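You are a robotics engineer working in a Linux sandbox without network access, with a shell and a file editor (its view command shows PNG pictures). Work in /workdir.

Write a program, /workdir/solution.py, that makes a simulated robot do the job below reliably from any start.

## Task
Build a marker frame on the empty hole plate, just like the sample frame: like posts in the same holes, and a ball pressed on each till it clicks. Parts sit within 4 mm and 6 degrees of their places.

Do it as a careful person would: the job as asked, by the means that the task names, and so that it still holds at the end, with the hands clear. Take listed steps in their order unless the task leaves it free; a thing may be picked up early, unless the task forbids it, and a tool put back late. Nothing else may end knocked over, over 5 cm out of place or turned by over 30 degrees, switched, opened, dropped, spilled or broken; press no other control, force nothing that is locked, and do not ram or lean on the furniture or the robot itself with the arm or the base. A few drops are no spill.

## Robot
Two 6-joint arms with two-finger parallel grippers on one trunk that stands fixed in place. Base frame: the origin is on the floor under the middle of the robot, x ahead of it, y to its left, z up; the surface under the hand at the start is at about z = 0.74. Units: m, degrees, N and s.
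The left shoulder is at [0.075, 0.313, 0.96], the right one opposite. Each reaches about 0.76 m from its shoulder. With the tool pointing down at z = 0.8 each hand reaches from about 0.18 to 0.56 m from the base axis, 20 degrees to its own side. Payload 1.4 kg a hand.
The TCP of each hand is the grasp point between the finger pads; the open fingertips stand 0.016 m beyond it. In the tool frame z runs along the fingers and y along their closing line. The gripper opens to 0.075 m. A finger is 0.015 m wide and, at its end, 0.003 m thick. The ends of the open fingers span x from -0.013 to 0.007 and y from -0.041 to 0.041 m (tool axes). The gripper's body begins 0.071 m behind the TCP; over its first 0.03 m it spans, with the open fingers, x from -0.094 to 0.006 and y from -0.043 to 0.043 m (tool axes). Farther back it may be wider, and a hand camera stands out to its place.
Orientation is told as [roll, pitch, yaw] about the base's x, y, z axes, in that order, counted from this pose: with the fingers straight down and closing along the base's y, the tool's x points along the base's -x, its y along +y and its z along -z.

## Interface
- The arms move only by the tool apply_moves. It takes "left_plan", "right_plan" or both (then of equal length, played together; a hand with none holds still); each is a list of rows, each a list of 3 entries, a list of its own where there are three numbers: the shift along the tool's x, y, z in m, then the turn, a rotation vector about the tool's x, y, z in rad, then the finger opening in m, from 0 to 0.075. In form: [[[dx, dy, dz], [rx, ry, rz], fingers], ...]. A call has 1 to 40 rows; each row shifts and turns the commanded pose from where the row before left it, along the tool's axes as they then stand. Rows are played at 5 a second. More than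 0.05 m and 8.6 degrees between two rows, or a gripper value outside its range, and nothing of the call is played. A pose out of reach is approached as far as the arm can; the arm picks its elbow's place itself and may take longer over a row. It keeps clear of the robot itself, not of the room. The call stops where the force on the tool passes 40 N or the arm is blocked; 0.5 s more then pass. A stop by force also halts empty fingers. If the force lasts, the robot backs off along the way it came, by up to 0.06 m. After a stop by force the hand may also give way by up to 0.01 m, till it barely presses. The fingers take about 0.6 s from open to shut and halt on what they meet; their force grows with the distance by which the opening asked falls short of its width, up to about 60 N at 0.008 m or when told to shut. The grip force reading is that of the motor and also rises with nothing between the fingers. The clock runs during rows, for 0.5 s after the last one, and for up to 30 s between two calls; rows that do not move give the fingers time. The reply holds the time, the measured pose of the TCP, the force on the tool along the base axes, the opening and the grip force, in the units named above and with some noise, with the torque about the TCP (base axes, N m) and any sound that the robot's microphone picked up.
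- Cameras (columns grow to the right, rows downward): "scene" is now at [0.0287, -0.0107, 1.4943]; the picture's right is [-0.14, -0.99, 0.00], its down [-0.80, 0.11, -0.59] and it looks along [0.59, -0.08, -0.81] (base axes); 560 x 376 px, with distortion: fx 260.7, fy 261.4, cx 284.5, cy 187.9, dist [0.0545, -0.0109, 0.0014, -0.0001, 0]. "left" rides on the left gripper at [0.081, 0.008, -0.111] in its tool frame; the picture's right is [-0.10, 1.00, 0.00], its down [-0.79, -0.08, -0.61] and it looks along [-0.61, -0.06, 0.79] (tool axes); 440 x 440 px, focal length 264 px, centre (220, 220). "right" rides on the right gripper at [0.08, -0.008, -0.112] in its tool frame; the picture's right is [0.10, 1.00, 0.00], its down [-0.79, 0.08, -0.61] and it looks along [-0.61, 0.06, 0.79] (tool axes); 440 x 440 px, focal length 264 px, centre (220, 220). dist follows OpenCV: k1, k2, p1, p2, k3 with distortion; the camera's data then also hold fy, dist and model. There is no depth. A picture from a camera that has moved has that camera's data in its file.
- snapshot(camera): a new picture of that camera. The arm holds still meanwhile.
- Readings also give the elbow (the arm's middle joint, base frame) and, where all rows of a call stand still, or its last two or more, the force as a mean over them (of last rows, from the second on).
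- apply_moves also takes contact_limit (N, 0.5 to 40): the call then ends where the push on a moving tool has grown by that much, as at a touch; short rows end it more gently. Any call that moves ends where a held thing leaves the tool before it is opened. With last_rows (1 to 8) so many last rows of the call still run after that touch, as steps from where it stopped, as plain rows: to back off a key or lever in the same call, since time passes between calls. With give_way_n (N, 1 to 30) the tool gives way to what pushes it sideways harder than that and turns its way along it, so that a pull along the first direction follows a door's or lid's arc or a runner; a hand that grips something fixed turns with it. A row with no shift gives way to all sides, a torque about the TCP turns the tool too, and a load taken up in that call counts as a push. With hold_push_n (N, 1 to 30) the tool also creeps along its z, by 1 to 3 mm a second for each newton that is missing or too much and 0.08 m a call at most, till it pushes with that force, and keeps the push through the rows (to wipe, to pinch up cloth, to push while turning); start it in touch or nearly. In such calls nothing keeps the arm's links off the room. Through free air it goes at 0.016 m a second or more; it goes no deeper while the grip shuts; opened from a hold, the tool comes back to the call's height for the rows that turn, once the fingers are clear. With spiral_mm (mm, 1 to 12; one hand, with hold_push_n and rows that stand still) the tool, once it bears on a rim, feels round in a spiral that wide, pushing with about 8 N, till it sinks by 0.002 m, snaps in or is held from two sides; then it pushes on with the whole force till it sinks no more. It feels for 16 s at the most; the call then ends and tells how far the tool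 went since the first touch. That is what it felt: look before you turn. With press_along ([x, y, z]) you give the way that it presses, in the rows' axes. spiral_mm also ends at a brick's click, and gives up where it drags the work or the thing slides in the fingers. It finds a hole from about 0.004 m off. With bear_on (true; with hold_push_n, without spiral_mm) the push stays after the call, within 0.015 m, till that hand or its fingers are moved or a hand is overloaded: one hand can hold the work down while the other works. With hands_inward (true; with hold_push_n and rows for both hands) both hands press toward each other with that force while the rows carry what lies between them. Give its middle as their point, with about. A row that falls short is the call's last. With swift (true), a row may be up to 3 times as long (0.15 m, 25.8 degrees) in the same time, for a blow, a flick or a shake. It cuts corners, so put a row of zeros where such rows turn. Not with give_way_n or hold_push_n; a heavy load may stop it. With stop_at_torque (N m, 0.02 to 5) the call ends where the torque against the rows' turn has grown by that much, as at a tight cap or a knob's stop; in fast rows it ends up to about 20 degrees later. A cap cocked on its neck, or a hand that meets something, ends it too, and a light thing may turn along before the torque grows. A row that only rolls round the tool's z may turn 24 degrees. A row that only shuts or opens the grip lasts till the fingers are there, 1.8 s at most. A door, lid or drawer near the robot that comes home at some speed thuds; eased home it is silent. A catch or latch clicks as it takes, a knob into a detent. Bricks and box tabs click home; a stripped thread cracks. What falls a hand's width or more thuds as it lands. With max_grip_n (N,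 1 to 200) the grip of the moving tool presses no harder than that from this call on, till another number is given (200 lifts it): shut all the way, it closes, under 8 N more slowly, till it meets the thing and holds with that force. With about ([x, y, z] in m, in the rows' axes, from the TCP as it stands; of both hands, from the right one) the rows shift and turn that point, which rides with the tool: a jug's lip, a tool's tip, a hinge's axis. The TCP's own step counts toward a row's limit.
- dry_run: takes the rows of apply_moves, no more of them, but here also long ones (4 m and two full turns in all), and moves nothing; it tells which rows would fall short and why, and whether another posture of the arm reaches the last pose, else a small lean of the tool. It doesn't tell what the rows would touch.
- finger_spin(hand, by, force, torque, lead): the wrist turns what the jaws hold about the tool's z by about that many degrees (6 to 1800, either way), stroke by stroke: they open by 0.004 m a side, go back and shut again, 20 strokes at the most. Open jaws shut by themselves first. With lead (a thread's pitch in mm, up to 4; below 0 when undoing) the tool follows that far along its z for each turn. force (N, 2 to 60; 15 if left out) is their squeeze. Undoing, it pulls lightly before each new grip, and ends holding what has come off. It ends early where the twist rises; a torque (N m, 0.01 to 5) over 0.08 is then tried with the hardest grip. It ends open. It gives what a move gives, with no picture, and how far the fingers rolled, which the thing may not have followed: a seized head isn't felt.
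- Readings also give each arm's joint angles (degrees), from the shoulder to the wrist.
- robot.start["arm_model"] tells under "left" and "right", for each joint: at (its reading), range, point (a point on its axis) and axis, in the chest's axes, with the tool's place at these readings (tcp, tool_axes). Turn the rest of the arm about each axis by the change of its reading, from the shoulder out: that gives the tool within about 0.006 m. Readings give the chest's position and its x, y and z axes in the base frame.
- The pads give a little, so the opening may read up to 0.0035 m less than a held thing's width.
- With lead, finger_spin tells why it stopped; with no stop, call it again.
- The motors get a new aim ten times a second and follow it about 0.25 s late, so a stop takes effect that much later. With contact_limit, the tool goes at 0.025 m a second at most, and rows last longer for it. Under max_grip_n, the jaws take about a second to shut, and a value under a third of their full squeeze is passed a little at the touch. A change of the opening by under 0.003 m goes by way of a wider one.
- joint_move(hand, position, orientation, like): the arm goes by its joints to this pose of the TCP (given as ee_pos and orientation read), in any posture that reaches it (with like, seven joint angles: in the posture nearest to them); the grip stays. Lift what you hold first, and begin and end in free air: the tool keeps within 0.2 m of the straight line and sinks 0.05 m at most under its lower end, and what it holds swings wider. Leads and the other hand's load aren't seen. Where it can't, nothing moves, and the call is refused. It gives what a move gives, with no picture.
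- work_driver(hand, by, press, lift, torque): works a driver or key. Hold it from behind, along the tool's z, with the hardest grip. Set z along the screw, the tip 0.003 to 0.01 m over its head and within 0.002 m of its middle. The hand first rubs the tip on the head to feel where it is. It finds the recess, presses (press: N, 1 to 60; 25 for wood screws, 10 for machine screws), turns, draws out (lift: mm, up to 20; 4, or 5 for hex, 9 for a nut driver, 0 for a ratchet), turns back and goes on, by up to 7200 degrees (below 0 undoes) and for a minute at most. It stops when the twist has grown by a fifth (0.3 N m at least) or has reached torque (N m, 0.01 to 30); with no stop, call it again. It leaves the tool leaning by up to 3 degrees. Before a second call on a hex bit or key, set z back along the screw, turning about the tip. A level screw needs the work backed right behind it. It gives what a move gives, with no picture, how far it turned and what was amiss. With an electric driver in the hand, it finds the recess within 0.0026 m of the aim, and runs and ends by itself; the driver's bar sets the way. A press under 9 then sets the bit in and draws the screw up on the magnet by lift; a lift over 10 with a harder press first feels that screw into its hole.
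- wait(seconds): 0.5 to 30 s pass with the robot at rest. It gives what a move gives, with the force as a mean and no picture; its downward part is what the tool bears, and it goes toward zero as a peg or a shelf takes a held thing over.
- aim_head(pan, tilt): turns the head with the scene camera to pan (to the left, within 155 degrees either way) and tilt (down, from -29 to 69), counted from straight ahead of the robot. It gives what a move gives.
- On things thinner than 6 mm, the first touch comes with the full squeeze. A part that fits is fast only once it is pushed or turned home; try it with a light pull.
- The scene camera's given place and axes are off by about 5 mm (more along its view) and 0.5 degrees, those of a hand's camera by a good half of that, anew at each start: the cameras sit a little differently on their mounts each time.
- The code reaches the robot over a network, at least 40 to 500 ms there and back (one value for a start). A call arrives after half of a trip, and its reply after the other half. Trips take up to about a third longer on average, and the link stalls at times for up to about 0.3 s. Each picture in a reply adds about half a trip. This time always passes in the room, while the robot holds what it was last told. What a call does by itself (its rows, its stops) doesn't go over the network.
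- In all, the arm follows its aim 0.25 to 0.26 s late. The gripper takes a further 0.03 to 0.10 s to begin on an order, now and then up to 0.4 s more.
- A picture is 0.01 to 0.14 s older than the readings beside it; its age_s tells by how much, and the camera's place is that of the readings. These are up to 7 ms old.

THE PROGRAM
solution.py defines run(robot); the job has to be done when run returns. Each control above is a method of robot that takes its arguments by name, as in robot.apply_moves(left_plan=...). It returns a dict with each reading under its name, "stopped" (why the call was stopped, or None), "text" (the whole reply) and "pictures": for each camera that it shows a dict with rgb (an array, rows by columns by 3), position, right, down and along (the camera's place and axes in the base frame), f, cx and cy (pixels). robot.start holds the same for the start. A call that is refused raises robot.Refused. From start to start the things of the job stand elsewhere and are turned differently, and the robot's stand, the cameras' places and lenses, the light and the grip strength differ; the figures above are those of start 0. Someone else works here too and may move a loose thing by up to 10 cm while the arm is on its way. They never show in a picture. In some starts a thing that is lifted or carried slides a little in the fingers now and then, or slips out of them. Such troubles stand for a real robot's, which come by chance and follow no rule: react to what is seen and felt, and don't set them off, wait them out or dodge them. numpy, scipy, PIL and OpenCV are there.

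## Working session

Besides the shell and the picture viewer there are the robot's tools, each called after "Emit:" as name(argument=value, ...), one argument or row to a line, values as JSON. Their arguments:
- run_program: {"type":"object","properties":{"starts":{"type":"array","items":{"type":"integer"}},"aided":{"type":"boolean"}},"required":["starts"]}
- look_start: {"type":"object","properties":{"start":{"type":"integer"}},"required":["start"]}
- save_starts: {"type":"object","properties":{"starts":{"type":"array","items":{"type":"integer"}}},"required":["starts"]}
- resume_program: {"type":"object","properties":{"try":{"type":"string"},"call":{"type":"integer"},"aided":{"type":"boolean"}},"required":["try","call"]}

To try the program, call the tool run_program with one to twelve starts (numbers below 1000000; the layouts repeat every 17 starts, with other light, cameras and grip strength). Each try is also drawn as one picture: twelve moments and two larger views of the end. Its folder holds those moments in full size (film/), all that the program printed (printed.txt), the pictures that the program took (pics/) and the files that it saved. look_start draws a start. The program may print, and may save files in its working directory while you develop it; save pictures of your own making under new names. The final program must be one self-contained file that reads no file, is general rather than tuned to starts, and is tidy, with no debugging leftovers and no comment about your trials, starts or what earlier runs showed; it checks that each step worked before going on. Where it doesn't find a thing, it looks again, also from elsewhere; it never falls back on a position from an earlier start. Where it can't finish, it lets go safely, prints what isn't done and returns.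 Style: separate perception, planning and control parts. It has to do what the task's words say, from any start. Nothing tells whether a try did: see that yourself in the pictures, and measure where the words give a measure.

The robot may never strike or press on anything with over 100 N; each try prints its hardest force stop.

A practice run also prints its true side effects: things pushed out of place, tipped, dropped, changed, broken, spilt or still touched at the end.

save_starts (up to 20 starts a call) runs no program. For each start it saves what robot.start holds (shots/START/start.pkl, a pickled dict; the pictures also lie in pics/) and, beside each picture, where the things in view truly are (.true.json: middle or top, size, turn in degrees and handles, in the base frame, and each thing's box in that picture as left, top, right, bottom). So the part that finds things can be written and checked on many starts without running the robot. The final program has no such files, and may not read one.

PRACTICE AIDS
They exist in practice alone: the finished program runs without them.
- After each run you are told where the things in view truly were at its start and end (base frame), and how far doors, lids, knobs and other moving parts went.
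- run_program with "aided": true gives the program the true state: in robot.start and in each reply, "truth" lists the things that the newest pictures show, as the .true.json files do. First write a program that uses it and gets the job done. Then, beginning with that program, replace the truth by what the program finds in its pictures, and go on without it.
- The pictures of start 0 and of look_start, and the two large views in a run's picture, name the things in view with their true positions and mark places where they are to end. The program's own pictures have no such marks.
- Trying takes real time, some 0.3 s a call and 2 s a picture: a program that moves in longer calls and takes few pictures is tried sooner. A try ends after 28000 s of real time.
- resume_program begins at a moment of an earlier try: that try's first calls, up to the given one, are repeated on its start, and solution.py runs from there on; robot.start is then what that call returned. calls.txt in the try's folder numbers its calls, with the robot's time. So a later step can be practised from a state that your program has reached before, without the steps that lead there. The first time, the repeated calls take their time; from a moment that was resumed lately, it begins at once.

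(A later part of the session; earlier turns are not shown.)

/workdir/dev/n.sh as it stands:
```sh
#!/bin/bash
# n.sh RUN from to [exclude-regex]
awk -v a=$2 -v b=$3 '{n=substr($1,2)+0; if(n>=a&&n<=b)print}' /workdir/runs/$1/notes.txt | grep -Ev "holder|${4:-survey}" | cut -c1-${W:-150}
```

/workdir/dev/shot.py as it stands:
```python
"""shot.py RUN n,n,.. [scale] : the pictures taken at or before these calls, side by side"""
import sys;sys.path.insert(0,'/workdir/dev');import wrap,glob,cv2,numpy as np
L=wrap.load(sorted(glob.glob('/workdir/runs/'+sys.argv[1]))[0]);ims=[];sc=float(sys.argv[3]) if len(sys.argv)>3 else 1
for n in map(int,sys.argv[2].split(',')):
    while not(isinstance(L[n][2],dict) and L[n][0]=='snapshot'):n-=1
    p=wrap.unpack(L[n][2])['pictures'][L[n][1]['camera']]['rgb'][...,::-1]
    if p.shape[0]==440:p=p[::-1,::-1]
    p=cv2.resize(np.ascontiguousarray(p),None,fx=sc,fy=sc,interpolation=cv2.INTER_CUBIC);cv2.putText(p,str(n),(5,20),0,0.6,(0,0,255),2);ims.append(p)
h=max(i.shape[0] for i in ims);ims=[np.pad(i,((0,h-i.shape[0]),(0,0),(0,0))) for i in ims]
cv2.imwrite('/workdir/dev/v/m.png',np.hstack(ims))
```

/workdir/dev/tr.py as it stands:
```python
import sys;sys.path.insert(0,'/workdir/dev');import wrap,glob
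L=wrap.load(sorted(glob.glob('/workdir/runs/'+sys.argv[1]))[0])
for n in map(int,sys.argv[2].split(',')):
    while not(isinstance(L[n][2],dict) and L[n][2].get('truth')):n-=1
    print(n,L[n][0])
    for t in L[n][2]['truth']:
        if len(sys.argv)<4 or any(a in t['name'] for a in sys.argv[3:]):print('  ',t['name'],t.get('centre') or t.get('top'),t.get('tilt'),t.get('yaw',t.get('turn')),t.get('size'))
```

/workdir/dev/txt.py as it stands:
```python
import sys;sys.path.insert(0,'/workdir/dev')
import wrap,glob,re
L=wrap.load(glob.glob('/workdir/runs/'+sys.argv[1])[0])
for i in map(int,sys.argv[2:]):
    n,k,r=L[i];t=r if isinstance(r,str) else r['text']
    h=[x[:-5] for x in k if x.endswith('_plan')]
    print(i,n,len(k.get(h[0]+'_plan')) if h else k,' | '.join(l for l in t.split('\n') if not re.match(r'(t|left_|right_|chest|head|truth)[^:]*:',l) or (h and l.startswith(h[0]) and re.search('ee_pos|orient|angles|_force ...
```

```bash
cd /workdir; W=190 bash dev/n.sh 019_start24 325 375 "survey|refit|plate |held|steer|inspect"; echo; W=190 bash dev/n.sh 019_start27 595 625 "survey|refit|plate |held|steer|inspect"; python dev/tr.py 019_start24 335 ball plate; python dev/shot.py 019_start24 335,353 1.5
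```

```text
[326]r at 0.80 b@[ 634.7 -238.1  760. ] [ 0.48  0.1  -0.23] 
[327]r gripped [-1.36 -0.17  3.82] [-1.  0.  4.]  F=[-0.  0. -0.] w=22.5 
[330] post 0.90 [-0.62 -0.51 -0.01] 
[332] post 0.97 [-0.85 -0.72 -0.01] 
[334] post 0.82 [-0.91 -0.79 -0.01] 
[334]       truth [('hole p', [0.431, 0.03, 0.75], 0), ('long p', [0.504, -0.021, 0.788], 0), ('marker', [0.504, -0.021, 0.854], 0)] thought [0.504, -0.0254, 0.859] 
[335]r dipped [ 2.08  1.96 -2.94]  F=[-0. -0.  3.] w=22.5 
[336] post 0.77 [ 0.16 -0.22 -0.  ] 
[336]r gap [0.73 0.6  5.9 ]  F=[-0. -0.  3.] w=22.5 
[337]r pushed 9 [-3.46 -1.35 -6.81]  F=[-0.  1. 10.] w=22.5 snap
[338]       truth [('hole p', [0.431, 0.03, 0.75], 0), ('long p', [0.503, -0.021, 0.788], 1), ('marker', [0.503, -0.021, 0.838], 1)] thought [0.5031, -0.0254, 0.8436] 
[344] MOVE -1 b@[492.  -59.5 760. ] ball at A1 39.00 7.23 True None 
[346] settle 753.84 -2.82 -1.84 
[346] study 1.00 0.68 b@[490.6 -59.4 752. ]ax[0.95 0.1  0.29] 
[349] SEARCH 
[353] !! the left arm finds no way
[373] !! Not done: ball at A1.

[602] !! the right arm finds no way
[622] !! Not done: ball at D1, ball at D3.
335 apply_moves
   hole plate [0.431, 0.03, 0.75] 0 -178.0 [0.204, 0.154, 0.02]
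   marker ball [0.487, -0.056, 0.752] 90 81.0 [0.024, 0.024, 0.032]
   marker ball [0.404, -0.024, 0.838] 3 105.0 [0.024, 0.024, 0.032]
   marker ball [0.452, 0.027, 0.82] 1 86.0 [0.024, 0.024, 0.032]
   marker ball [0.35, 0.074, 0.802] 2 109.0 [0.024, 0.024, 0.032]
   marker ball [0.505, -0.02, 0.843] 1 -42.0 [0.024, 0.024, 0.032]
   marker ball [0.354, -0.026, 0.82] 2 20.0 [0.024, 0.024, 0.032]
   ball holder [0.419, -0.14, 0.748] 0 -81.0 [0.128, 0.094, 0.017]
```

View /workdir/dev/v/m.png

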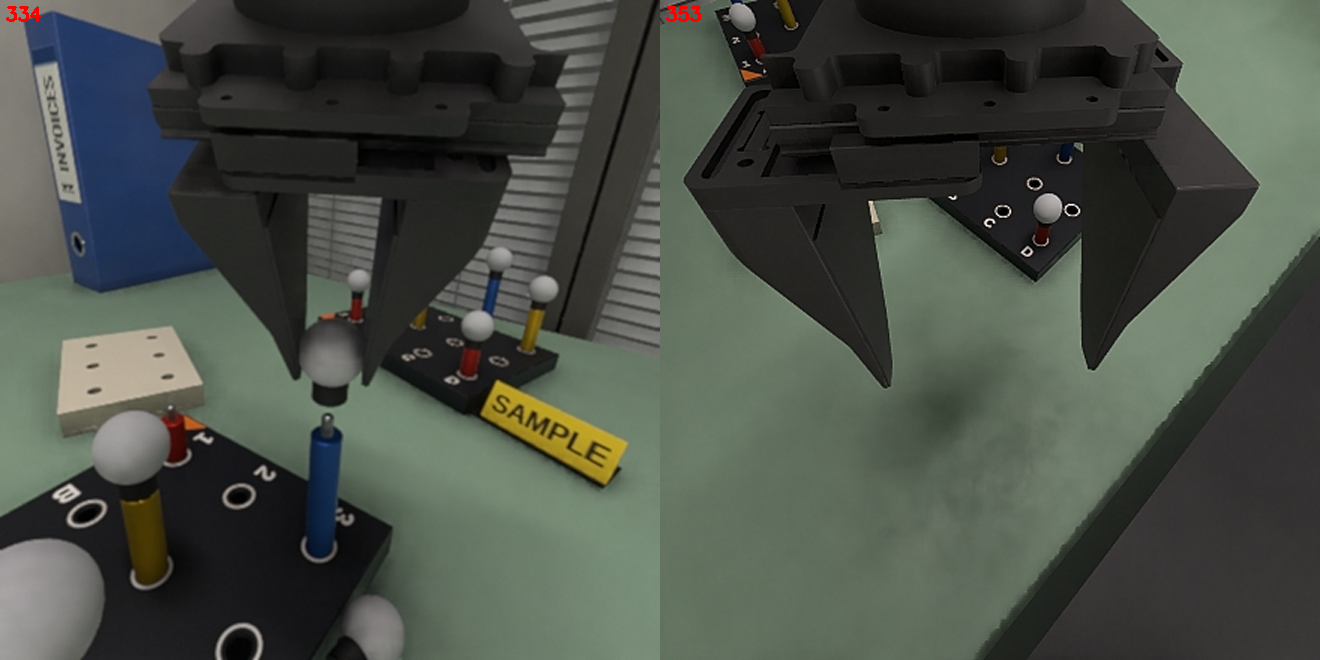

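```bash
cd /workdir; W=170 bash dev/n.sh 019_start18 505 600 "survey|refit|plate |held|steer|inspect"; python dev/tr.py 019_start18 524,531,540 ball | grep -v " 0.8[0-9]*\] "; echo ======; W=170 bash dev/n.sh 019_start27 96 106 "survey|plate |steer|inspect";  W=170 bash dev/n.sh 019_start27 255 420 "survey|refit|plate |held|steer|inspect|post |pushed|gap|dipped"
```

```text
[507] post 0.74 [0.29 0.43 0.01] 
[509] post 0.79 [0.11 0.28 0.01] 
[513] post 0.82 [0.03 0.13 0.01] 
[513]       truth [('hole p', [0.435, -0.064, 0.75], 0), ('long p', [0.426, -0.004, 0.788], 0), ('marker', [0.427, -0.002, 0.854], 0)] thought [0.4216, -0.0033, 0.8575] 
[514]r dipped [-1.54 -0.89 -5.95]  F=[-2. -2.  1.] w=22.3 
[515] post 0.64 [0.31 0.54 0.01] 
[515]r gap [-1.18 -1.23  3.43]  F=[-2. -2.  1.] w=22.3 
[516]r pushed 9 [-2.77 -1.07 -6.27]  F=[ 1.  1. 10.] w=22.3 snap
[517]       truth [('hole p', [0.435, -0.064, 0.75], 0), ('long p', [0.425, -0.005, 0.788], 2), ('marker', [0.424, -0.005, 0.838], 2)] thought [0.4169, -0.0052, 0.8413] 
[523] MOVE -1 b@[ 514.2 -194.2  752. ]ax[-0.23  0.53 -0.82] ball at B2 130.00 31.30 False None 
[525] settle 747.81 -2.57 4.19 
[525] study 0.72 0.71 b@[ 513.3 -194.1  752. ]ax[-0.23  0.53 -0.82] 
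[527]r at 0.63 b@[ 512.8 -192.8  752. ]ax[-0.22  0.53 -0.82] [ 0.05 -0.07  0.26] 
[528]r gripped [ 0.68 -0.55  8.16] [1.5 0.  8.5]  F=[-1. -1.  1.] w=22.4 
[532] !! there is no spot for the ball
[540] MOVE -1 b@[ 508. -192.  760.] ball at B2 10.00 0.46 True None 
[542] settle 748.59 -3.05 3.41 
[542] study 0.85 0.69 b@[ 514.5 -193.7  752. ]ax[-0.24  0.52 -0.82] 
[545] MOVE -1 b@[ 514.5 -193.7  752. ]ax[-0.24  0.52 -0.82] ball at B2 130.00 31.34 False None 
[547] settle 748.17 -2.80 3.83 
[547] study 0.72 0.72 b@[ 513.8 -193.7  752. ]ax[-0.24  0.52 -0.82] 
[549]r at 0.72 b@[ 513.6 -193.1  752. ]ax[-0.22  0.53 -0.82] [ 0.02 -0.03  0.11] 
[550]r gripped [0.94 0.14 9.37] [1.5 0.  8.5]  F=[-1.  0. -0.] w=22.3 
[554] !! there is no spot for the ball
[562] MOVE -1 b@[ 508.  -193.5  760. ] ball at B2 10.00 0.46 True None 
[564] settle 749.39 -3.44 2.61 
[564] study 0.83 0.72 b@[ 514.  -194.8  752. ]ax[-0.24  0.52 -0.82] 
[567] MOVE -1 b@[ 514.  -194.8  752. ]ax[-0.24  0.52 -0.82] ball at B2 130.00 31.38 False None 
[569] settle 747.74 -2.52 4.26 
[569] study 0.72 0.72 b@[ 512.9 -194.3  752. ]ax[-0.23  0.52 -0.82] 
[571]r at 0.66 b@[ 512.6 -192.9  752. ]ax[-0.22  0.53 -0.82] [ 0.05 -0.07  0.26] 
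[576]r at 0.74 b@[ 512.9 -193.7  752. ]ax[-0.21  0.53 -0.82] [ 0.02 -0.03  0.09] 
[577]r gripped [1.95 0.62 8.28] [1.5 0.  8.5]  F=[ 0.  0. -0.] w=22.6 
[581] !! there is no spot for the ball
[589] MOVE -1 b@[ 501.5 -193.5  760. ] ball at B2 10.00 0.46 True None 
[591] settle 754.39 -2.10 -2.39 
[591] study 0.65 0.66 b@[ 505.2 -195.5  752. ]ax[ 0.21  0.53 -0.82] 
[594] MOVE -1 b@[ 505.2 -195.5  752. ]ax[ 0.21  0.53 -0.82] ball at B2 130.00 32.12 False None 
[596] settle 747.77 -2.54 4.23 
[596] study 0.72 0.71 b@[ 503.3 -195.3  752. ]ax[ 0.22  0.53 -0.82] 
[598]r at 0.70 b@[ 503.9 -194.   752. ]ax[ 0.24  0.52 -0.82] [-0.02 -0.08  0.27] 
[599]r gripped [0.82 1.14 9.85] [1.5 0.  8.5]  F=[-1.  0.  1.] w=22.7 
524 apply_moves
   marker ball [0.52, -0.195, 0.755] 149 61.0 [0.024, 0.024, 0.032]
   ball holder [0.509, -0.293, 0.748] 0 -96.0 [0.128, 0.094, 0.017]
531 apply_moves
   marker ball [0.52, -0.195, 0.755] 149 61.0 [0.024, 0.024, 0.032]
   ball holder [0.509, -0.293, 0.748] 0 -96.0 [0.128, 0.094, 0.017]
540 snapshot
   marker ball [0.52, -0.195, 0.755] 149 61.0 [0.024, 0.024, 0.032]
   ball holder [0.509, -0.293, 0.748] 0 -96.0 [0.128, 0.094, 0.017]
======
[97] refit 1.00 
[97]l held [-0.01  0.01 -0.  ] size cue z 0.16 view 39.34 
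[99] refit 1.00 
[99]l held [ 0. -0.  0.] size cue z 0.42 view 39.38 
[99]       truth [('hole p', [0.485, 0.077, 0.75], 0), ('short ', [0.531, 0.157, 0.797], 1)] thought [0.5354, 0.1566, 0.7993] 
[100]l dipped [ -0.29   0.32 -14.15]  F=[-1. -0.  0.] w=11.6 
[101] refit 0.57 
[101]l held [0.1  0.23 0.05] size cue z -0.56 view 37.45 
[101]l gap [-0.65  0.04  0.44]  F=[-1. -0.  0.] w=11.6 
[103]l pushed 4 [-1.53 -0.7  -1.4 ]  F=[0. 1. 7.] w=11.6 
[105] WIDE REFIT 0.00 [0. 0. 0.] 0.00 
[105] refit 0.00 
[105] !! the short post has slipped
[257]       truth [('hole p', [0.485, 0.077, 0.75], 0), ('long p', [0.436, 0.002, 0.813], 1)] thought [0.4409, 0.001, 0.8157] 
[263]       truth [('hole p', [0.485, 0.077, 0.75], 0), ('long p', [0.434, 0.004, 0.788], 1)] thought [0.4382, 0.0014, 0.7912] 
[271] study 1.04 1.00 s@[ 279.9 -119.2  755. ] 
[271] study 0.96 0.74 s@[ 284.  -115.2  746.5]ax[0.71 0.71 0.  ] 
[272]r STOPPED None t: 501.6 left_ee_pos: [0.2688, 0.4179, 0.9594] left_orientation: [-0.1, 0.3, 19.2] left_force: [0.2, -0.6, -0.2] left_ft_torque: [0.01, -0.01, 0.0] le
[272] !! the right arm was stopped: out of reach
[283] study 1.04 1.00 s@[360.2 -79.2 755. ] 
[283] study 0.94 0.71 s@[364.9 -76.  746.5]ax[0.82 0.58 0.  ] 
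[285]r at 0.94 s@[359.8 -78.6 755. ] [ 0.  0. -0.] 
[286]r gripped [ 5.67  0.5  22.91] [ 7.92  0.   22.69]  F=[ 0.  0. -0.] w=11.4 
[299]       truth [('hole p', [0.485, 0.077, 0.75], 0), ('short ', [0.535, 0.01, 0.79], 0)] thought [0.5384, 0.0083, 0.7921] 
[305]       truth [('hole p', [0.485, 0.077, 0.75], 0), ('short ', [0.534, 0.009, 0.77], 1)] thought [0.5381, 0.0072, 0.7726] 
[313] study 1.04 1.00 s@[ 279.3 -118.3  755. ] 
[313] study 0.96 0.71 s@[ 294.5 -148.1  746.5]ax[-0.46  0.89 -0.  ] 
[315]l at 1.00 s@[ 277.9 -119.   755. ] [-0.02  0.04  0.03] 
[317]l at 1.00 s@[ 278.1 -118.9  755. ] [-0.01  0.01  0.01] 
[318]l gripped [ 7.3  -0.01 22.05] [ 9.    0.   22.12]  F=[-0.  1.  1.] w=11.3 
[326]       truth [('hole p', [0.485, 0.077, 0.75], 0), ('short ', [0.531, 0.158, 0.795], 1)] thought [0.5353, 0.1572, 0.7982] 
[332]       truth [('hole p', [0.485, 0.077, 0.75], 0), ('short ', [0.527, 0.158, 0.77], 0)] thought [0.531, 0.1574, 0.7729] 
[338] MOVE -1 b@[ 650.5 -204.   760. ] ball at D3 33.00 2.22 True None 
[340] settle 755.45 -0.72 -3.45 
[340] study 1.00 0.61 b@[ 652.6 -204.   752. ]ax[-0.66  0.69  0.29] 
[343] MOVE -1 b@[ 632. -122.  760.] ball at D3 33.00 2.44 True None 
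[345] settle 758.39 3.12 1.61 
[345] study 1.00 0.74 b@[ 627.1 -120.8  760. ] 
[347]r at 0.75 b@[ 627.7 -119.4  760. ] [-1.05 -0.73  0.53] 
[348]r gripped [0.24 0.65 4.05] [-1.  0.  4.]  F=[-2. -1.  1.] w=22.1 
[372] MOVE -1 b@[ 424.5 -172.   760. ] ball at B2 25.00 1.27 True None 
[374] settle 763.23 3.15 -3.23 
[374] study 1.00 0.76 b@[ 423.6 -169.4  760. ] 
[376]r at 0.75 b@[ 424.6 -167.7  760. ] [-1.23 -0.58  0.78] 
[377]r gripped [-3.66  0.15  3.43] [-1.  0.  4.]  F=[-1.  0.  0.] w=22.1 
[394]       truth [('hole p', [0.485, 0.077, 0.75], 0), ('medium', [0.481, 0.056, 0.779], 0), ('marker', [0.483, 0.058, 0.833], 0)] thought [0.4865, 0.0559, 0.8367] 
[398]       truth [('hole p', [0.485, 0.077, 0.75], 0), ('medium', [0.482, 0.057, 0.78], 1), ('marker', [0.482, 0.057, 0.82], 1)] thought [0.4846, 0.0543, 0.823] 
[404] MOVE -1 b@[ 504.1 -131.7  772. ] ball at C3 25.00 1.25 True None 
[406] settle 775.13 3.20 -3.13 
[406] study 1.00 0.76 b@[ 502.3 -128.4  772. ] 
[408]r at 0.69 b@[ 502.7 -127.7  772. ] [-0.54 -0.25  0.35] 
[410]r at 0.67 b@[ 502.9 -127.5  772. ] [-0.69 -0.32  0.45] 
[411]r gripped [-0.53 -0.98  4.41] [-1.  0.  4.]  F=[ 1. -2. -0.] w=22.1 
```

```bash
cd /workdir; W=170 bash dev/n.sh 019_start27 470 600 "survey|refit|plate |held|steer|inspect|post |pushed|gap|dipped|STOPPED|CREEP"; python dev/tr.py 019_start27 355,600 ball plate| grep -v " 0.8[0-9]*\] "; python dev/shot.py 019_start27 99,101,105,533 1
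```

```text
[474] MOVE -1 b@[ 506. -228.  760.] ball at A3 10.00 1.38 True None 
[476] settle 760.83 3.94 -0.83 
[476] study 1.00 0.74 b@[ 503.  -224.5  760. ] 
[478]r at 0.64 b@[ 502.9 -223.1  760. ] [-0.04 -0.6   0.6 ] 
[479]r gripped [-1.26 -1.44  2.26] [-1.  0.  4.]  F=[-0.  0.  0.] w=22.8 
[486]       truth [('hole p', [0.485, 0.077, 0.75], 0), ('long p', [0.434, 0.004, 0.788], 0), ('marker', [0.436, 0.006, 0.855], 0)] thought [0.4386, 0.0047, 0.8591] 
[490]       truth [('hole p', [0.485, 0.077, 0.75], 0), ('long p', [0.434, 0.004, 0.788], 0), ('marker', [0.434, 0.004, 0.838], 2)] thought [0.4356, 0.0023, 0.8412] 
[496] MOVE -1 b@[672.   20.5 760. ] ball at D3 54.00 31.10 False None 
[498] settle 754.17 -2.39 -2.17 
[498] study 0.95 0.80 b@[675.6  20.5 752. ]ax[-0.66  0.69  0.29] 
[501] MOVE -1 b@[ 652.6 -204.   752. ]ax[-0.66  0.69  0.29] ball at D1 -40.00 35.97 False None 
[503] settle 752.26 -3.99 -0.26 
[503] study 1.00 0.69 b@[ 652.5 -202.6  752. ]ax[-0.69  0.67  0.29] 
[505]r at 0.81 b@[ 651.9 -201.3  752. ]ax[-0.7   0.65  0.29] [ 0.68 -0.15 -0.32] 
[507]r at 0.78 b@[ 652.7 -202.2  752. ]ax[-0.69  0.66  0.29] [-0.17  0.04  0.08] 
[508]r gripped [0.93 1.46 8.78] [1.5 0.  8.5]  F=[-1.  0. -1.] w=22.4 
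[509]r SET DOWN b@[280.  40. 752.]ax[-0.48 -0.83  0.29] 
[512]r down [-0.95 -1.03 -0.1 ]  F=[-0. -1.  2.] w=22.4 
[518] MOVE 1 b@[280.  40. 752.]ax[-0.48 -0.83  0.29] ball at D1 30.00 16.21 False None 
[520] settle 743.35 0 8.65 
[520] study 0.98 0.94 b@[280.6  44.6 743.4]ax[-0.46 -0.84  0.29] 
[521]l OFF [-0.18  1.26  1.39 -3.65  0.16  0.16] 
[522]l at 0.73 b@[280.5  44.6 743.4]ax[-0.48 -0.83  0.29] [ 0.  0. -0.] 
[530]l at 0.84 b@[280.9  45.5 743.4]ax[-0.46 -0.84  0.29] [-0.01 -0.04  0.16] 
[539]l at 0.82 b@[279.9  45.2 743.4]ax[-0.5  -0.82  0.29] [-0.01 -0.03  0.1 ] 
[548]l at 0.78 b@[280.1  45.5 743.4]ax[-0.49 -0.82  0.29] [-0.01 -0.05  0.18] 
[558] !! the fingers missed the ball
[566] MOVE 1 b@[280.5  38.  760. ] ball at D1 10.00 12.43 True None 
[568] settle 750.52 -3.82 1.48 
[568] study 1.00 0.84 b@[286.   38.8 752. ]ax[-0.3  -0.91  0.29] 
[571] MOVE -1 b@[286.   38.8 752. ]ax[-0.3  -0.91  0.29] ball at D1 -30.00 26.07 False None 
[573] settle 754.98 -1.33 5.02 
[573] study 1.00 0.86 b@[284.4  35.1 755. ] 
[576] MOVE 1 b@[284.4  35.1 755. ] ball at D3 0.00 24.13 True None 
[578] settle 749.06 -3.29 2.94 
[578] study 1.00 0.88 b@[285.9  39.  752. ]ax[-0.29 -0.91  0.29] 
[581] MOVE -1 b@[285.9  39.  752. ]ax[-0.29 -0.91  0.29] ball at D1 -30.00 26.36 False None 
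[583] settle 748.84 -3.19 11.16 
[583] study 0.99 0.89 b@[287.2  41.9 748.8] 
[586] SEARCH 
355 apply_moves
   hole plate [0.485, 0.077, 0.75] 0 93.0 [0.204, 0.154, 0.02]
   marker ball [0.499, -0.127, 0.768] 0 91.0 [0.024, 0.024, 0.032]
   marker ball [0.674, 0.025, 0.751] 73 3.0 [0.024, 0.024, 0.032]
   marker ball [0.5, -0.223, 0.756] 0 48.0 [0.024, 0.024, 0.032]
   marker ball [0.606, 0.0, 0.756] 0 112.0 [0.024, 0.024, 0.032]
   marker ball [0.42, -0.167, 0.756] 0 131.0 [0.024, 0.024, 0.032]
   marker ball [0.651, -0.205, 0.751] 73 -143.0 [0.024, 0.024, 0.032]
   ball holder [0.514, -0.137, 0.748] 0 -82.0 [0.128, 0.094, 0.017]
600 snapshot
   hole plate [0.485, 0.077, 0.75] 0 93.0 [0.204, 0.154, 0.02]
   marker ball [0.674, 0.025, 0.751] 73 3.0 [0.024, 0.024, 0.032]
   marker ball [0.283, 0.043, 0.751] 74 -36.0 [0.024, 0.024, 0.032]
   ball holder [0.514, -0.137, 0.748] 0 -82.0 [0.128, 0.094, 0.017]
```

View /workdir/dev/v/m.png

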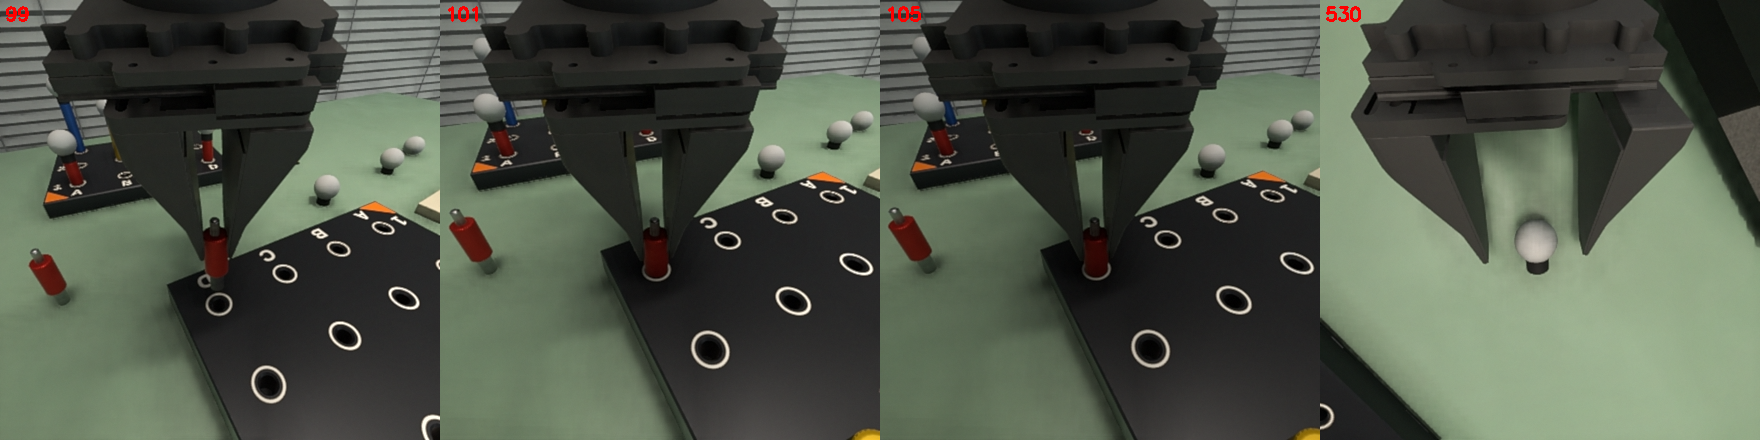

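```bash
cd /workdir; W=170 bash dev/n.sh 019_start23 262 276 "survey|refit|plate |held|inspect|STOPPED|CREEP";  W=170 bash dev/n.sh 019_start23 415 437 "survey|refit|plate |held|steer|inspect|STOPPED|CREEP"; W=170 bash dev/n.sh 019_start23 485 513 "survey|refit|plate |held|steer|inspect|STOPPED|CREEP"; python dev/tr.py 019_start23 270,275,415,437,520 ball long| grep -v " 0.8[0-9]*\] [0-3] "
```

```text
[266] MOVE -1 b@[ 482. -288.  760.] ball at D3 33.00 2.44 True None 
[268] settle 759.36 3.97 0.64 
[268] study 0.99 0.80 b@[ 486.6 -288.3  760. ] 
[270]r at 0.22 b@[ 481.3 -288.6  760. ] [ 5.63  0.18 -2.25] 
[270]r steer [ 5.03 -2.94  1.95] 
[271]r steer [ 5.02 -0.43  0.28] 
[272]r steer [-3.16 -0.47  0.39] 
[273]r steer [-1.88 -0.53  0.19] 
[274]r at 0.16 b@[ 498.1 -291.8  760. ] [-13.55  -0.15   4.32] 
[274] !! the ball has moved
[415]r at 0.89 b@[ 617.7 -126.1  760. ] [ 2.52  1.06 -0.76] 
[416]r gripped [0.16 1.03 4.13] [-1.  0.  4.]  F=[-2. -0.  1.] w=22.3 
[419] post 0.94 [ 0.12 -0.07 -0.  ] 
[421] post 0.94 [-0.01 -0.08 -0.01] 
[423] post 0.97 [-0.24 -0.27 -0.01] 
[423]       truth [('hole p', [0.555, 0.048, 0.75], 0), ('medium', [0.561, 0.068, 0.779], 0), ('marker', [0.559, 0.068, 0.834], 0)] thought [0.5562, 0.0712, 0.8376] 
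[424]r dipped [ 1.16 -0.05 -1.11]  F=[-2. -2.  1.] w=22.3 
[425] post 0.91 [ 1.13  0.68 -0.03] 
[425]r gap [-1.7  -0.28  8.63]  F=[-2. -2.  1.] w=22.3 
[426]r pushed 5 [ 2.07  1.02 -3.64]  F=[-0.  1.  9.] w=22.3 
[428] post 0.83 [-0.06 -0.01 -0.01] 
[428]r gap [ 6.15  5.11 17.76]  F=[-1. -1.  0.] w=22.3 
[428]       truth [('hole p', [0.555, 0.048, 0.75], 0), ('medium', [0.561, 0.068, 0.779], 0), ('marker', [0.565, 0.072, 0.838], 1)] thought [0.5624, 0.0752, 0.8412] 
[430] post 0.91 [-0.16  0.01 -0.  ] 
[432] post 0.89 [ 0.16  0.05 -0.01] 
[434] post 0.86 [-0.02 -0.03 -0.01] 
[434]       truth [('hole p', [0.555, 0.048, 0.75], 0), ('medium', [0.561, 0.068, 0.779], 0)] thought [0.5578, 0.071, 0.8377] 
[435]r dipped [ -2.15  -3.1  -15.91]  F=[-0.  0. -1.] w=22.3 
[436] post 0.71 [-1.05 -0.93 -0.03] 
[436]r gap [-1.61 -1.24 -7.15]  F=[-0.  0. -1.] w=22.3 
[436] !! the ball at B2 has gone past its place
[486] post 0.38 [-0.31  0.1  -0.  ] 
[490] post 0.36 [-3.47  1.44 -0.11] 
[494] post 0.44 [ 0.43 -0.13 -0.  ] 
[499] post 0.44 [ 0.61 -0.23 -0.01] 
[502] post 0.44 [ 5.34 -2.94 -0.26] 
[507] post 0.44 [-1.67  0.69 -0.03] 
[510]       truth [('hole p', [0.555, 0.048, 0.75], 0), ('long p', [0.6, 0.12, 0.803], 0), ('marker', [0.616, 0.113, 0.86], 1)] thought [0.6104, 0.1162, 0.8628] 
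[511]l dipped [ -1.3    1.88 -18.7 ]  F=[ 0.  1. -0.] w=22.2 
[512] post 0.00 [0. 0. 0.] 
[512] !! the long post at A3 does not show
270 snapshot
   long post [0.606, 0.014, 0.788] 0 -75.0 [0.013, 0.013, 0.086]
   marker ball [0.43, 0.166, 0.756] 0 20.0 [0.024, 0.024, 0.032]
   marker ball [0.413, -0.25, 0.756] 0 120.0 [0.024, 0.024, 0.032]
   marker ball [0.555, -0.268, 0.756] 0 105.0 [0.024, 0.024, 0.032]
   marker ball [0.401, 0.066, 0.756] 0 -26.0 [0.024, 0.024, 0.032]
   marker ball [0.538, -0.133, 0.768] 0 93.0 [0.024, 0.024, 0.032]
   marker ball [0.622, -0.127, 0.756] 0 -178.0 [0.024, 0.024, 0.032]
   ball holder [0.525, -0.19, 0.748] 0 -90.0 [0.128, 0.094, 0.017]
275 apply_moves
   long post [0.606, 0.014, 0.788] 0 -75.0 [0.013, 0.013, 0.086]
   marker ball [0.43, 0.166, 0.756] 0 20.0 [0.024, 0.024, 0.032]
   marker ball [0.413, -0.25, 0.756] 0 120.0 [0.024, 0.024, 0.032]
   marker ball [0.555, -0.268, 0.756] 0 105.0 [0.024, 0.024, 0.032]
   marker ball [0.401, 0.066, 0.756] 0 -26.0 [0.024, 0.024, 0.032]
   marker ball [0.538, -0.133, 0.768] 0 93.0 [0.024, 0.024, 0.032]
   marker ball [0.622, -0.127, 0.756] 0 -178.0 [0.024, 0.024, 0.032]
   ball holder [0.525, -0.19, 0.748] 0 -90.0 [0.128, 0.094, 0.017]
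415 snapshot
   long post [0.606, 0.014, 0.788] 0 -75.0 [0.013, 0.013, 0.086]
   marker ball [0.43, 0.166, 0.756] 0 20.0 [0.024, 0.024, 0.032]
   marker ball [0.555, -0.268, 0.756] 0 105.0 [0.024, 0.024, 0.032]
   marker ball [0.622, -0.127, 0.756] 0 -178.0 [0.024, 0.024, 0.032]
   ball holder [0.525, -0.19, 0.748] 0 -90.0 [0.128, 0.094, 0.017]
437 apply_moves
   long post [0.606, 0.014, 0.788] 0 -75.0 [0.013, 0.013, 0.086]
   marker ball [0.43, 0.166, 0.756] 0 20.0 [0.024, 0.024, 0.032]
   marker ball [0.555, -0.268, 0.756] 0 105.0 [0.024, 0.024, 0.032]
   ball holder [0.525, -0.19, 0.748] 0 -90.0 [0.128, 0.094, 0.017]
520 apply_moves
   long post [0.556, 0.134, 0.767] 90 -108.0 [0.013, 0.013, 0.086]
   long post [0.606, 0.014, 0.788] 0 -75.0 [0.013, 0.013, 0.086]
   marker ball [0.262, -0.083, 0.756] 0 -19.0 [0.024, 0.024, 0.032]
   marker ball [0.555, -0.268, 0.756] 0 105.0 [0.024, 0.024, 0.032]
   marker ball [0.326, 0.083, 0.751] 73 -161.0 [0.024, 0.024, 0.032]
   ball holder [0.525, -0.19, 0.748] 0 -90.0 [0.128, 0.094, 0.017]
```

```bash
cd /workdir; grep -E "MOVE|SEARCH|!!|study" runs/019_start32/notes.txt | awk '{n=substr($1,2)+0; if(n>400&&n<620)print}' | cut -c1-120; python dev/tr.py 019_start32 420,730 ball | grep -v " 0.8[0-9]*\] [0-3] "; grep survey runs/019_start32/notes.txt | tail -1 | cut -c1-300;  python dev/shot.py 019_start32 455 2.5
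```

```text
[407] MOVE 1 b@[460. -94. 760.] ball at D1 30.00 2.34 True None 
[409] study 1.00 0.72 b@[458.6 -94.3 760. ] 
[442] MOVE -1 b@[ 603. -536.  760.] ball at A3 33.00 2.15 True None 
[444] study 0.76 0.47 b@[ 585.7 -546.6  760. ] 
[447] MOVE -1 b@[ 585.7 -546.6  760. ] ball at C3 39.00 5.12 True None 
[449] study 0.60 0.44 b@[ 577.1 -558.1  752. ]ax[ 0.49 -0.13  0.86] 
[452] MOVE -1 b@[610.5 -82.  760. ] ball at A3 33.00 4.90 True None 
[454] study 0.58 0.68 b@[616.7 -85.1 752. ]ax[ 0.98  0.08 -0.17] 
[457] MOVE -1 b@[ 640.5 -536.   760. ] ball at C3 39.00 6.18 True None 
[459] study 0.67 0.38 b@[ 671.5 -551.7  752. ]ax[-0.96  0.    0.29] 
[462] MOVE -1 b@[ 610.  -534.5  760. ] ball at A3 33.00 6.17 True None 
[464] study 0.67 0.33 b@[ 582.9 -552.3  769.7] 
[464] !! the ball is not where it was
[472] MOVE -1 b@[ 651.  -534.5  760. ] ball at C3 42.00 4.51 True None 
[474] study 0.68 0.40 b@[ 675.2 -548.3  752. ]ax[-0.83  0.48  0.29] 
[477] MOVE -1 b@[ 658. -536.  760.] ball at A3 42.00 12.32 True None 
[479] study 0.71 0.40 b@[ 659.1 -547.8  752. ]ax[-0.83  0.48  0.29] 
[482] MOVE -1 b@[ 640.  -106.5  760. ] ball at C3 45.00 12.40 True None 
[484] study 0.86 0.59 b@[ 641.4 -108.5  760. ] 
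[525] MOVE -1 b@[ 592.  -537.5  760. ] ball at A3 39.00 14.87 True None 
[527] study 0.58 0.46 b@[ 574.3 -569.5  771.4]ax[ 0.45 -0.23  0.86] 
[530] MOVE -1 b@[ 604. -536.  760.] ball at A3 45.00 20.80 True None 
[532] study 0.51 0.40 b@[ 634.6 -547.1  752. ]ax[ 0.93 -0.21  0.29] 
[535] MOVE -1 b@[ 604. -536.  760.] ball at A3 45.00 30.42 True None 
[537] study 0.82 0.28 b@[ 585.3 -548.8  761.2]ax[-0.36 -0.89  0.29] 
[537] !! the ball is not where it was
[545] MOVE -1 b@[ 574.3 -569.5  771.4]ax[ 0.45 -0.23  0.86] ball at A3 60.00 28.05 False None 
[547] study 0.70 0.32 b@[ 588.9 -547.6  760. ] 
[547] !! the ball is not where it was
[555] MOVE -1 b@[ 577.1 -558.1  752. ]ax[ 0.49 -0.13  0.86] ball at A3 80.00 30.70 False None 
[557] study 0.77 0.35 b@[ 560.1 -547.7  752. ]ax[-0.94  0.2   0.29] 
[557] !! the ball is not where it was
[565] MOVE -1 b@[ 634.6 -547.1  752. ]ax[ 0.93 -0.21  0.29] ball at A3 120.00 31.86 False None 
[567] study 0.74 0.35 b@[ 615.9 -549.4  752. ]ax[-0.94  0.2   0.29] 
[567] !! the ball is not where it was
[575] MOVE -1 b@[ 637.5 -534.5  760. ] ball at A3 39.00 3.40 True None 
[577] study 0.65 0.33 b@[ 664.8 -547.6  752. ]ax[-0.87  0.39  0.29] 
[577] !! the ball is not where it was
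[585] MOVE -1 b@[ 659.1 -547.8  752. ]ax[-0.83  0.48  0.29] ball at A3 -20.00 24.32 False None 
[587] study 0.73 0.31 b@[ 633.9 -542.7  752. ]ax[-0.83  0.48  0.29] 
[587] !! the ball is not where it was
[595] MOVE -1 b@[ 583.5 -536.   760. ] ball at A3 30.00 1.83 True None 
[597] study 0.73 0.35 b@[ 572.7 -547.9  760. ] 
[597] !! the ball is not where it was
[605] SEARCH 
420 apply_moves
   marker ball [0.642, -0.109, 0.756] 0 10.0 [0.024, 0.024, 0.032]
   marker ball [0.614, -0.086, 0.754] 119 -94.0 [0.024, 0.024, 0.032]
   marker ball [0.461, -0.095, 0.756] 0 131.0 [0.024, 0.024, 0.032]
   ball holder [0.525, -0.14, 0.748] 0 -90.0 [0.128, 0.094, 0.017]
730 snapshot
   marker ball [0.614, -0.086, 0.754] 119 -94.0 [0.024, 0.024, 0.032]
   ball holder [0.525, -0.14, 0.748] 0 -90.0 [0.128, 0.094, 0.017]
[730] survey 2 b@[ 629.4 -546.8  752. ]ax[0.42 0.86 0.29] b@[616.7 -85.1 752. ]ax[ 0.98  0.08 -0.17] b@[923.  285.5 760. ] m@[734.6 -45.7 746.5]ax[-0.81  0.59  0.  ] m@[713.7  54.5 746.5]ax[0.81 0.59 0.  ] b@[ 827.5 -536.   760. ] b@[ 786.5 -534.5  760. ] b@[ 649.5 -534.5  760. ] b@[ 937.5 -286.   7
```

```bash
cd /workdir; python dev/shot.py 019_start23 423,428,486,502 1; cp dev/v/m.png dev/v/m2.png; python dev/shot.py 019_start32 442,444,454 1.1; W=170 bash dev/n.sh 019_start23 476 511 "survey|refit|inspect"|head -60
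```

```text
[476]l at 0.70 b@[425.2 167.8 760. ] [ 0.24 -0.11 -0.1 ] 
[476]l steer [ 1.87 -0.53  0.89] 
[477]l gripped [0.08 0.89 5.  ] [-1.  0.  4.]  F=[-1.  0. -0.] w=22.0 
[480]l plate 4 [-0.18  0.83  0.16] [-0.06  0.   -0.  ] 
[480]l held [1.45 0.07 0.76] size cue z 1.66 view 60.88 
[480] post 0.49 [ 4.2  -2.15 -0.16] 
[482]l plate 5 [0.28 0.75 0.4 ] [-0.01 -0.03  0.08] 
[482]l held [-0.14  0.08 -0.07] size cue z 1.65 view 60.78 
[482] post 0.49 [-1.74  0.55 -0.03] 
[482]l steer [5.32 6.26 0.61] 
[483]l steer [ 5.47  0.48 -0.49] 
[484]l plate 5 [0.85 1.73 0.52] [ 0.02 -0.06  0.14] 
[484]l held [0.14 0.03 0.08] size cue z 1.94 view 59.48 
[484] post 0.38 [-1.21  0.43 -0.02] 
[484]l steer [ 6.12 -0.9   0.62] 
[485]l steer [ 5.36 -0.42  0.57] 
[486]l plate 5 [0.72 1.49 0.26] [ 0.04 -0.09  0.13] 
[486]l held [-0.02  0.07 -0.  ] size cue z 1.92 view 59.48 
[486] post 0.38 [-0.31  0.1  -0.  ] 
[486]l steer [ 6.75 -2.34  0.38] 
[487]l steer [5.13 1.17 1.31] 
[488]l steer [ 4.49 -1.79 -0.15] 
[489]l steer [ 4.29 -0.38 -0.75] 
[490]l plate 5 [0.33 0.76 0.35] [ 0.01 -0.02  0.05] 
[490]l held [-0.   -0.05 -0.01] size cue z 1.97 view 59.66 
[490] post 0.36 [-3.47  1.44 -0.11] 
[490]l steer [ 3.17  4.18 -1.22] 
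[491]l steer [ 2.79 -1.18 -0.42] 
[492]l steer [ 6.31 -0.91 -1.45] 
[493]l steer [ 6.04 -0.28  0.38] 
[494]l plate 6 [0.52 0.96 0.1 ] [ 0.04 -0.08  0.11] 
[494]l held [ 0.06 -0.08  0.03] size cue z 2.12 view 59.01 
[494] post 0.44 [ 0.43 -0.13 -0.  ] 
[494]l steer [ 8.93 -7.04  0.63] 
[495]l steer [8.27 1.69 1.04] 
[496]l steer [ 8.    0.95 -1.23] 
[497]l steer [ 8.23 -1.07  0.41] 
[499]l plate 5 [ 0.28  0.8  -0.22] [ 0.06 -0.04  0.06] 
[499]l held [ 0.05 -0.1   0.02] size cue z 2.12 view 60.26 
[499] post 0.44 [ 0.61 -0.23 -0.01] 
[499]l steer [ 9.15 -1.33  0.83] 
[500]l steer [ 8.84 -0.82  0.22] 
[501]l steer [10.23  0.61  0.51] 
[502]l plate 5 [ 0.08  0.27 -0.07] [ 0.02 -0.05  0.01] 
[502]l held [ 0.08 -0.08  0.04] size cue z 2.03 view 60.64 
[502] post 0.44 [ 5.34 -2.94 -0.26] 
[502]l steer [14.41 -7.82 -1.18] 
[503]l steer [14.07  1.14  0.7 ] 
[504]l steer [13.85 -0.11  1.18] 
[505]l steer [13.98 -0.12 -0.3 ] 
[507]l plate 4 [-0.58 -0.33  0.25] [ 0.07 -0.05 -0.05] 
[507]l held [-0.04  0.06 -0.02] size cue z 2.00 view 61.33 
[507] post 0.44 [-1.67  0.69 -0.03] 
[507]l steer [ 0.67 11.65  0.29] 
[508]l steer [11.31 12.18  0.08] 
[509]l steer [11.45  2.45 -0.18] 
[510]l steer [11.4   0.69 -0.35] 
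[510]       truth [('hole p', [0.555, 0.048, 0.75], 0), ('long p', [0.6, 0.12, 0.803], 0), ('marker', [0.616, 0.113, 0.86], 1)] thought [0.6104, 0.1162, 0.8628] 
[511]l dipped [ -1.3    1.88 -18.7 ]  F=[ 0.  1. -0.] w=22.2 
```

View /workdir/dev/v/m2.png

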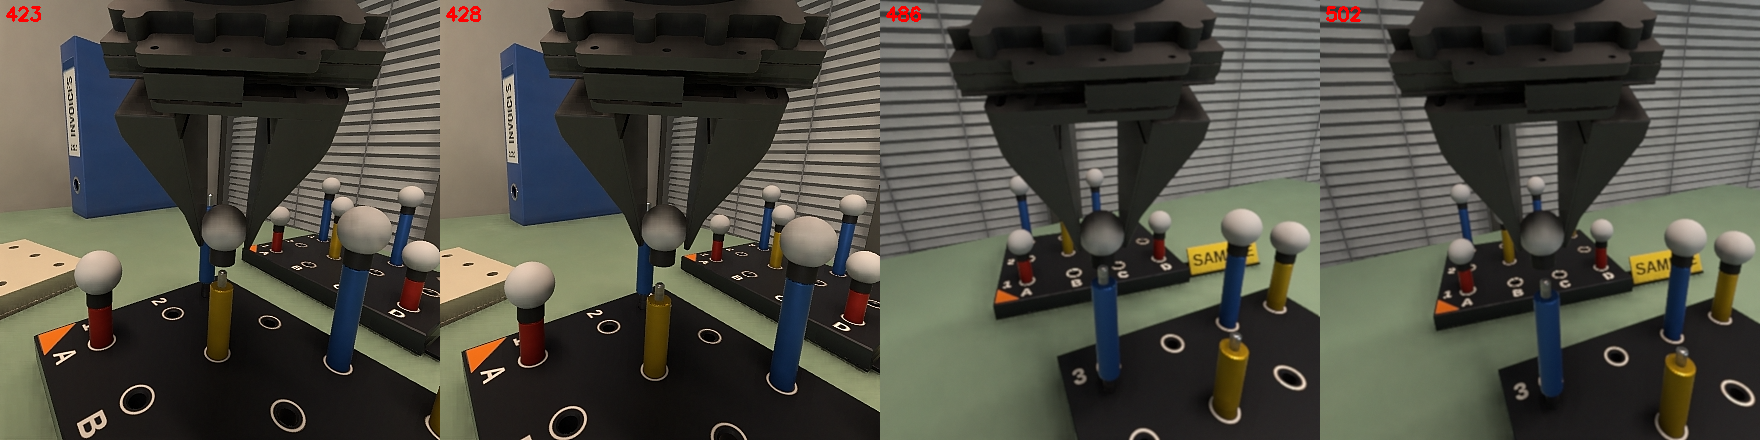

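View /workdir/dev/v/m.png

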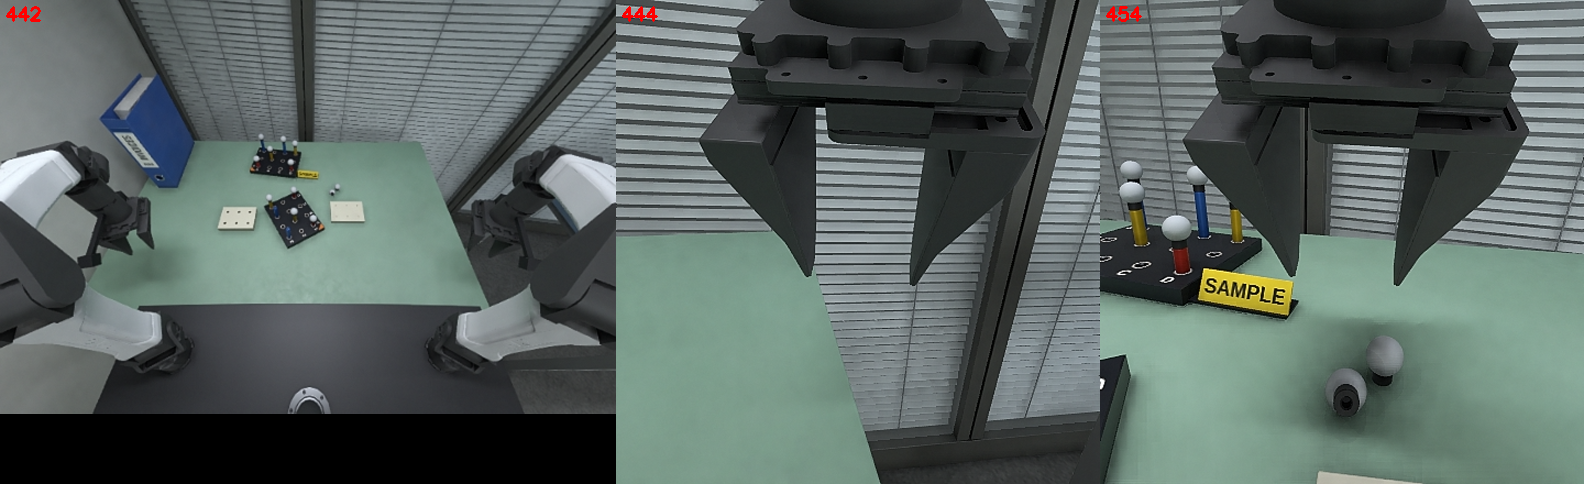

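```bash
cd /workdir; grep -n "MOVE.*long post at A3" runs/019_start23/notes.txt | head -2|cut -c1-100; a=$(grep "MOVE.*long post at A3" runs/019_start23/notes.txt | head -1 | sed 's/^\[\([0-9]*\)\].*/\1/'); W=170 bash dev/n.sh 019_start23 $a $((a+32)) "survey|refit|inspect|steer"; python dev/txt.py 019_start23 424 426 427 | cut -c1-420;  python dev/tr.py 019_start23 $((a+30)),$((a+40)),240,260 long
```

```text
225:[207] MOVE 1 l@[528.5 264.5 760. ] long post at A3 30.00 1.01 True None 
746:[564] MOVE 1 l@[532.5 139.5 760. ] long post at A3 33.00 8.51 True None 
[207] MOVE 1 l@[528.5 264.5 760. ] long post at A3 30.00 1.01 True None 
[209] study 1.10 0.92 l@[524.6 263.6 760. ] 
[209] study 0.99 0.46 l@[581.8 261.  766.5]ax[-1.    0.04  0.  ] 
[211]l at 0.90 l@[524.2 262.9 760. ] [ 0.16 -0.01 -0.14] 
[213]l at 0.87 l@[524. 263. 760.] [ 0.27 -0.02 -0.23] 
[214]l gripped [23.76 -0.04 50.62] [25.    0.   49.84]  F=[ 1. -0. -0.] w=11.6 
[216]l OFF [ 0.13  0.41 -1.71  0.52  0.05 -0.23] 
[217]l plate 7 [-0.08  0.05  0.12] [-0.06 -0.05 -0.1 ] 
[217]l held [-0.2  -0.12 -0.07] size cue z -0.21 view 45.25 
[220]l plate 6 [0.26 0.1  0.18] [-0.02 -0.09 -0.05] 
[220]l held [ 0.53 -0.17  0.15] size cue z 0.29 view 44.80 
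[224]l plate 6 [ 0.03 -0.06 -0.08] [-0.   -0.07 -0.04] 
[224]l held [-0.34  0.12 -0.09] size cue z -0.62 view 46.70 
[224]       truth [('hole p', [0.555, 0.048, 0.75], 0), ('long p', [0.618, 0.113, 0.811], 1)] thought [0.612, 0.1165, 0.8143] 
[225]l dipped [-4.03  1.44 -1.11]  F=[ 1. -0.  4.] w=11.6 
[226]l plate 6 [-0.23 -0.4  -0.88] [-0.02  0.   -0.08] 
[226]l held [ 0.33 -0.04  0.09] size cue z 0.31 view 45.30 
[226]l gap [-4.44  1.97 14.78]  F=[ 1. -0.  4.] w=11.6 
[227]l pushed 5 [-5.63  0.71 -3.78]  F=[ 2. -1. 10.] w=11.6 
[229]l plate 6 [-1.03 -1.21 -0.28] [ 0.04  0.05 -0.16] 
[229]l held [ 0.05 -0.02  0.01] size cue z -0.36 view 45.32 
[229]l gap [-4.21  1.79 14.7 ]  F=[-0.  0.  2.] w=11.6 
[229]       truth [('hole p', [0.555, 0.048, 0.75], 0), ('long p', [0.612, 0.115, 0.803], 1)] thought [0.6054, 0.1169, 0.8054] 
[229]l held [ 0.09  0.   -0.4 ] size cue z -0.58 view 45.33 
[231]l plate 6 [-0.58 -1.12  0.06] [-0.04 -0.05 -0.15] 
[231]l held [ 0.06 -0.1   0.01] size cue z 0.11 view 44.94 
[233]l plate 6 [-0.53 -1.18 -0.03] [-0.   -0.04 -0.15] 
[233]l held [-0.19  0.12 -0.05] size cue z -0.34 view 45.76 
[235]l plate 7 [-0.38 -0.56  0.11] [-0.03 -0.06 -0.1 ] 
[235]l held [-0.36  0.27 -0.09] size cue z -0.30 view 46.74 
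[238]l plate 7 [-0.84 -0.34  0.01] [ 0.04  0.03 -0.11] 
[238]l held [ 0.15 -0.11  0.04] size cue z -0.61 view 46.65 
424 apply_moves 5 right_ee_pos: [0.5559, 0.0751, 0.8424] | right_orientation: [-0.3, -40.7, 38.2] | right_force: [-2.0, -2.0, 1.3] | right_opening: 0.0223 | right_grip_force: 55.3 | right_joint angles: [37.0, 60.2, 0.0, 52.2, 26.9, 89.5, -0.9] | right joints allow a turn about the tool's z of: [120.0, -120.0] | stops so far: 1
426 apply_moves 4 right_ee_pos: [0.5567, 0.076, 0.8398] | right_orientation: [-0.2, -41.0, 38.2] | right_force: [-0.1, 0.8, 8.7] | right_opening: 0.0223 | right_grip_force: 54.8 | right_joint angles: [37.0, 60.4, 0.0, 52.5, 26.1, 89.4, -0.9] | right joints allow a turn about the tool's z of: [120.0, -120.0] | stops so far: 1
427 apply_moves 3 right_ee_pos: [0.5614, 0.0791, 0.8519] | right_orientation: [-0.4, -42.4, 38.3] | right_force: [-1.3, -0.8, 0.3] | right_opening: 0.0223 | right_grip_force: 55.2 | right_joint angles: [37.0, 60.2, 0.0, 50.9, 26.6, 89.5, -0.9] | right joints allow a turn about the tool's z of: [120.0, -120.0] | stops so far: 1
237 apply_moves
   long post [0.617, 0.113, 0.813] 1 -94.0 [0.013, 0.013, 0.086]
   long post [0.606, 0.014, 0.788] 0 -75.0 [0.013, 0.013, 0.086]
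247 snapshot
   long post [0.63, 0.109, 0.833] 2 -94.0 [0.013, 0.013, 0.086]
   long post [0.606, 0.014, 0.788] 0 -75.0 [0.013, 0.013, 0.086]
240 snapshot
   long post [0.618, 0.113, 0.813] 1 -94.0 [0.013, 0.013, 0.086]
   long post [0.606, 0.014, 0.788] 0 -75.0 [0.013, 0.013, 0.086]
260 snapshot
   long post [0.601, 0.12, 0.803] 1 -93.0 [0.013, 0.013, 0.086]
   long post [0.606, 0.014, 0.788] 0 -75.0 [0.013, 0.013, 0.086]
```

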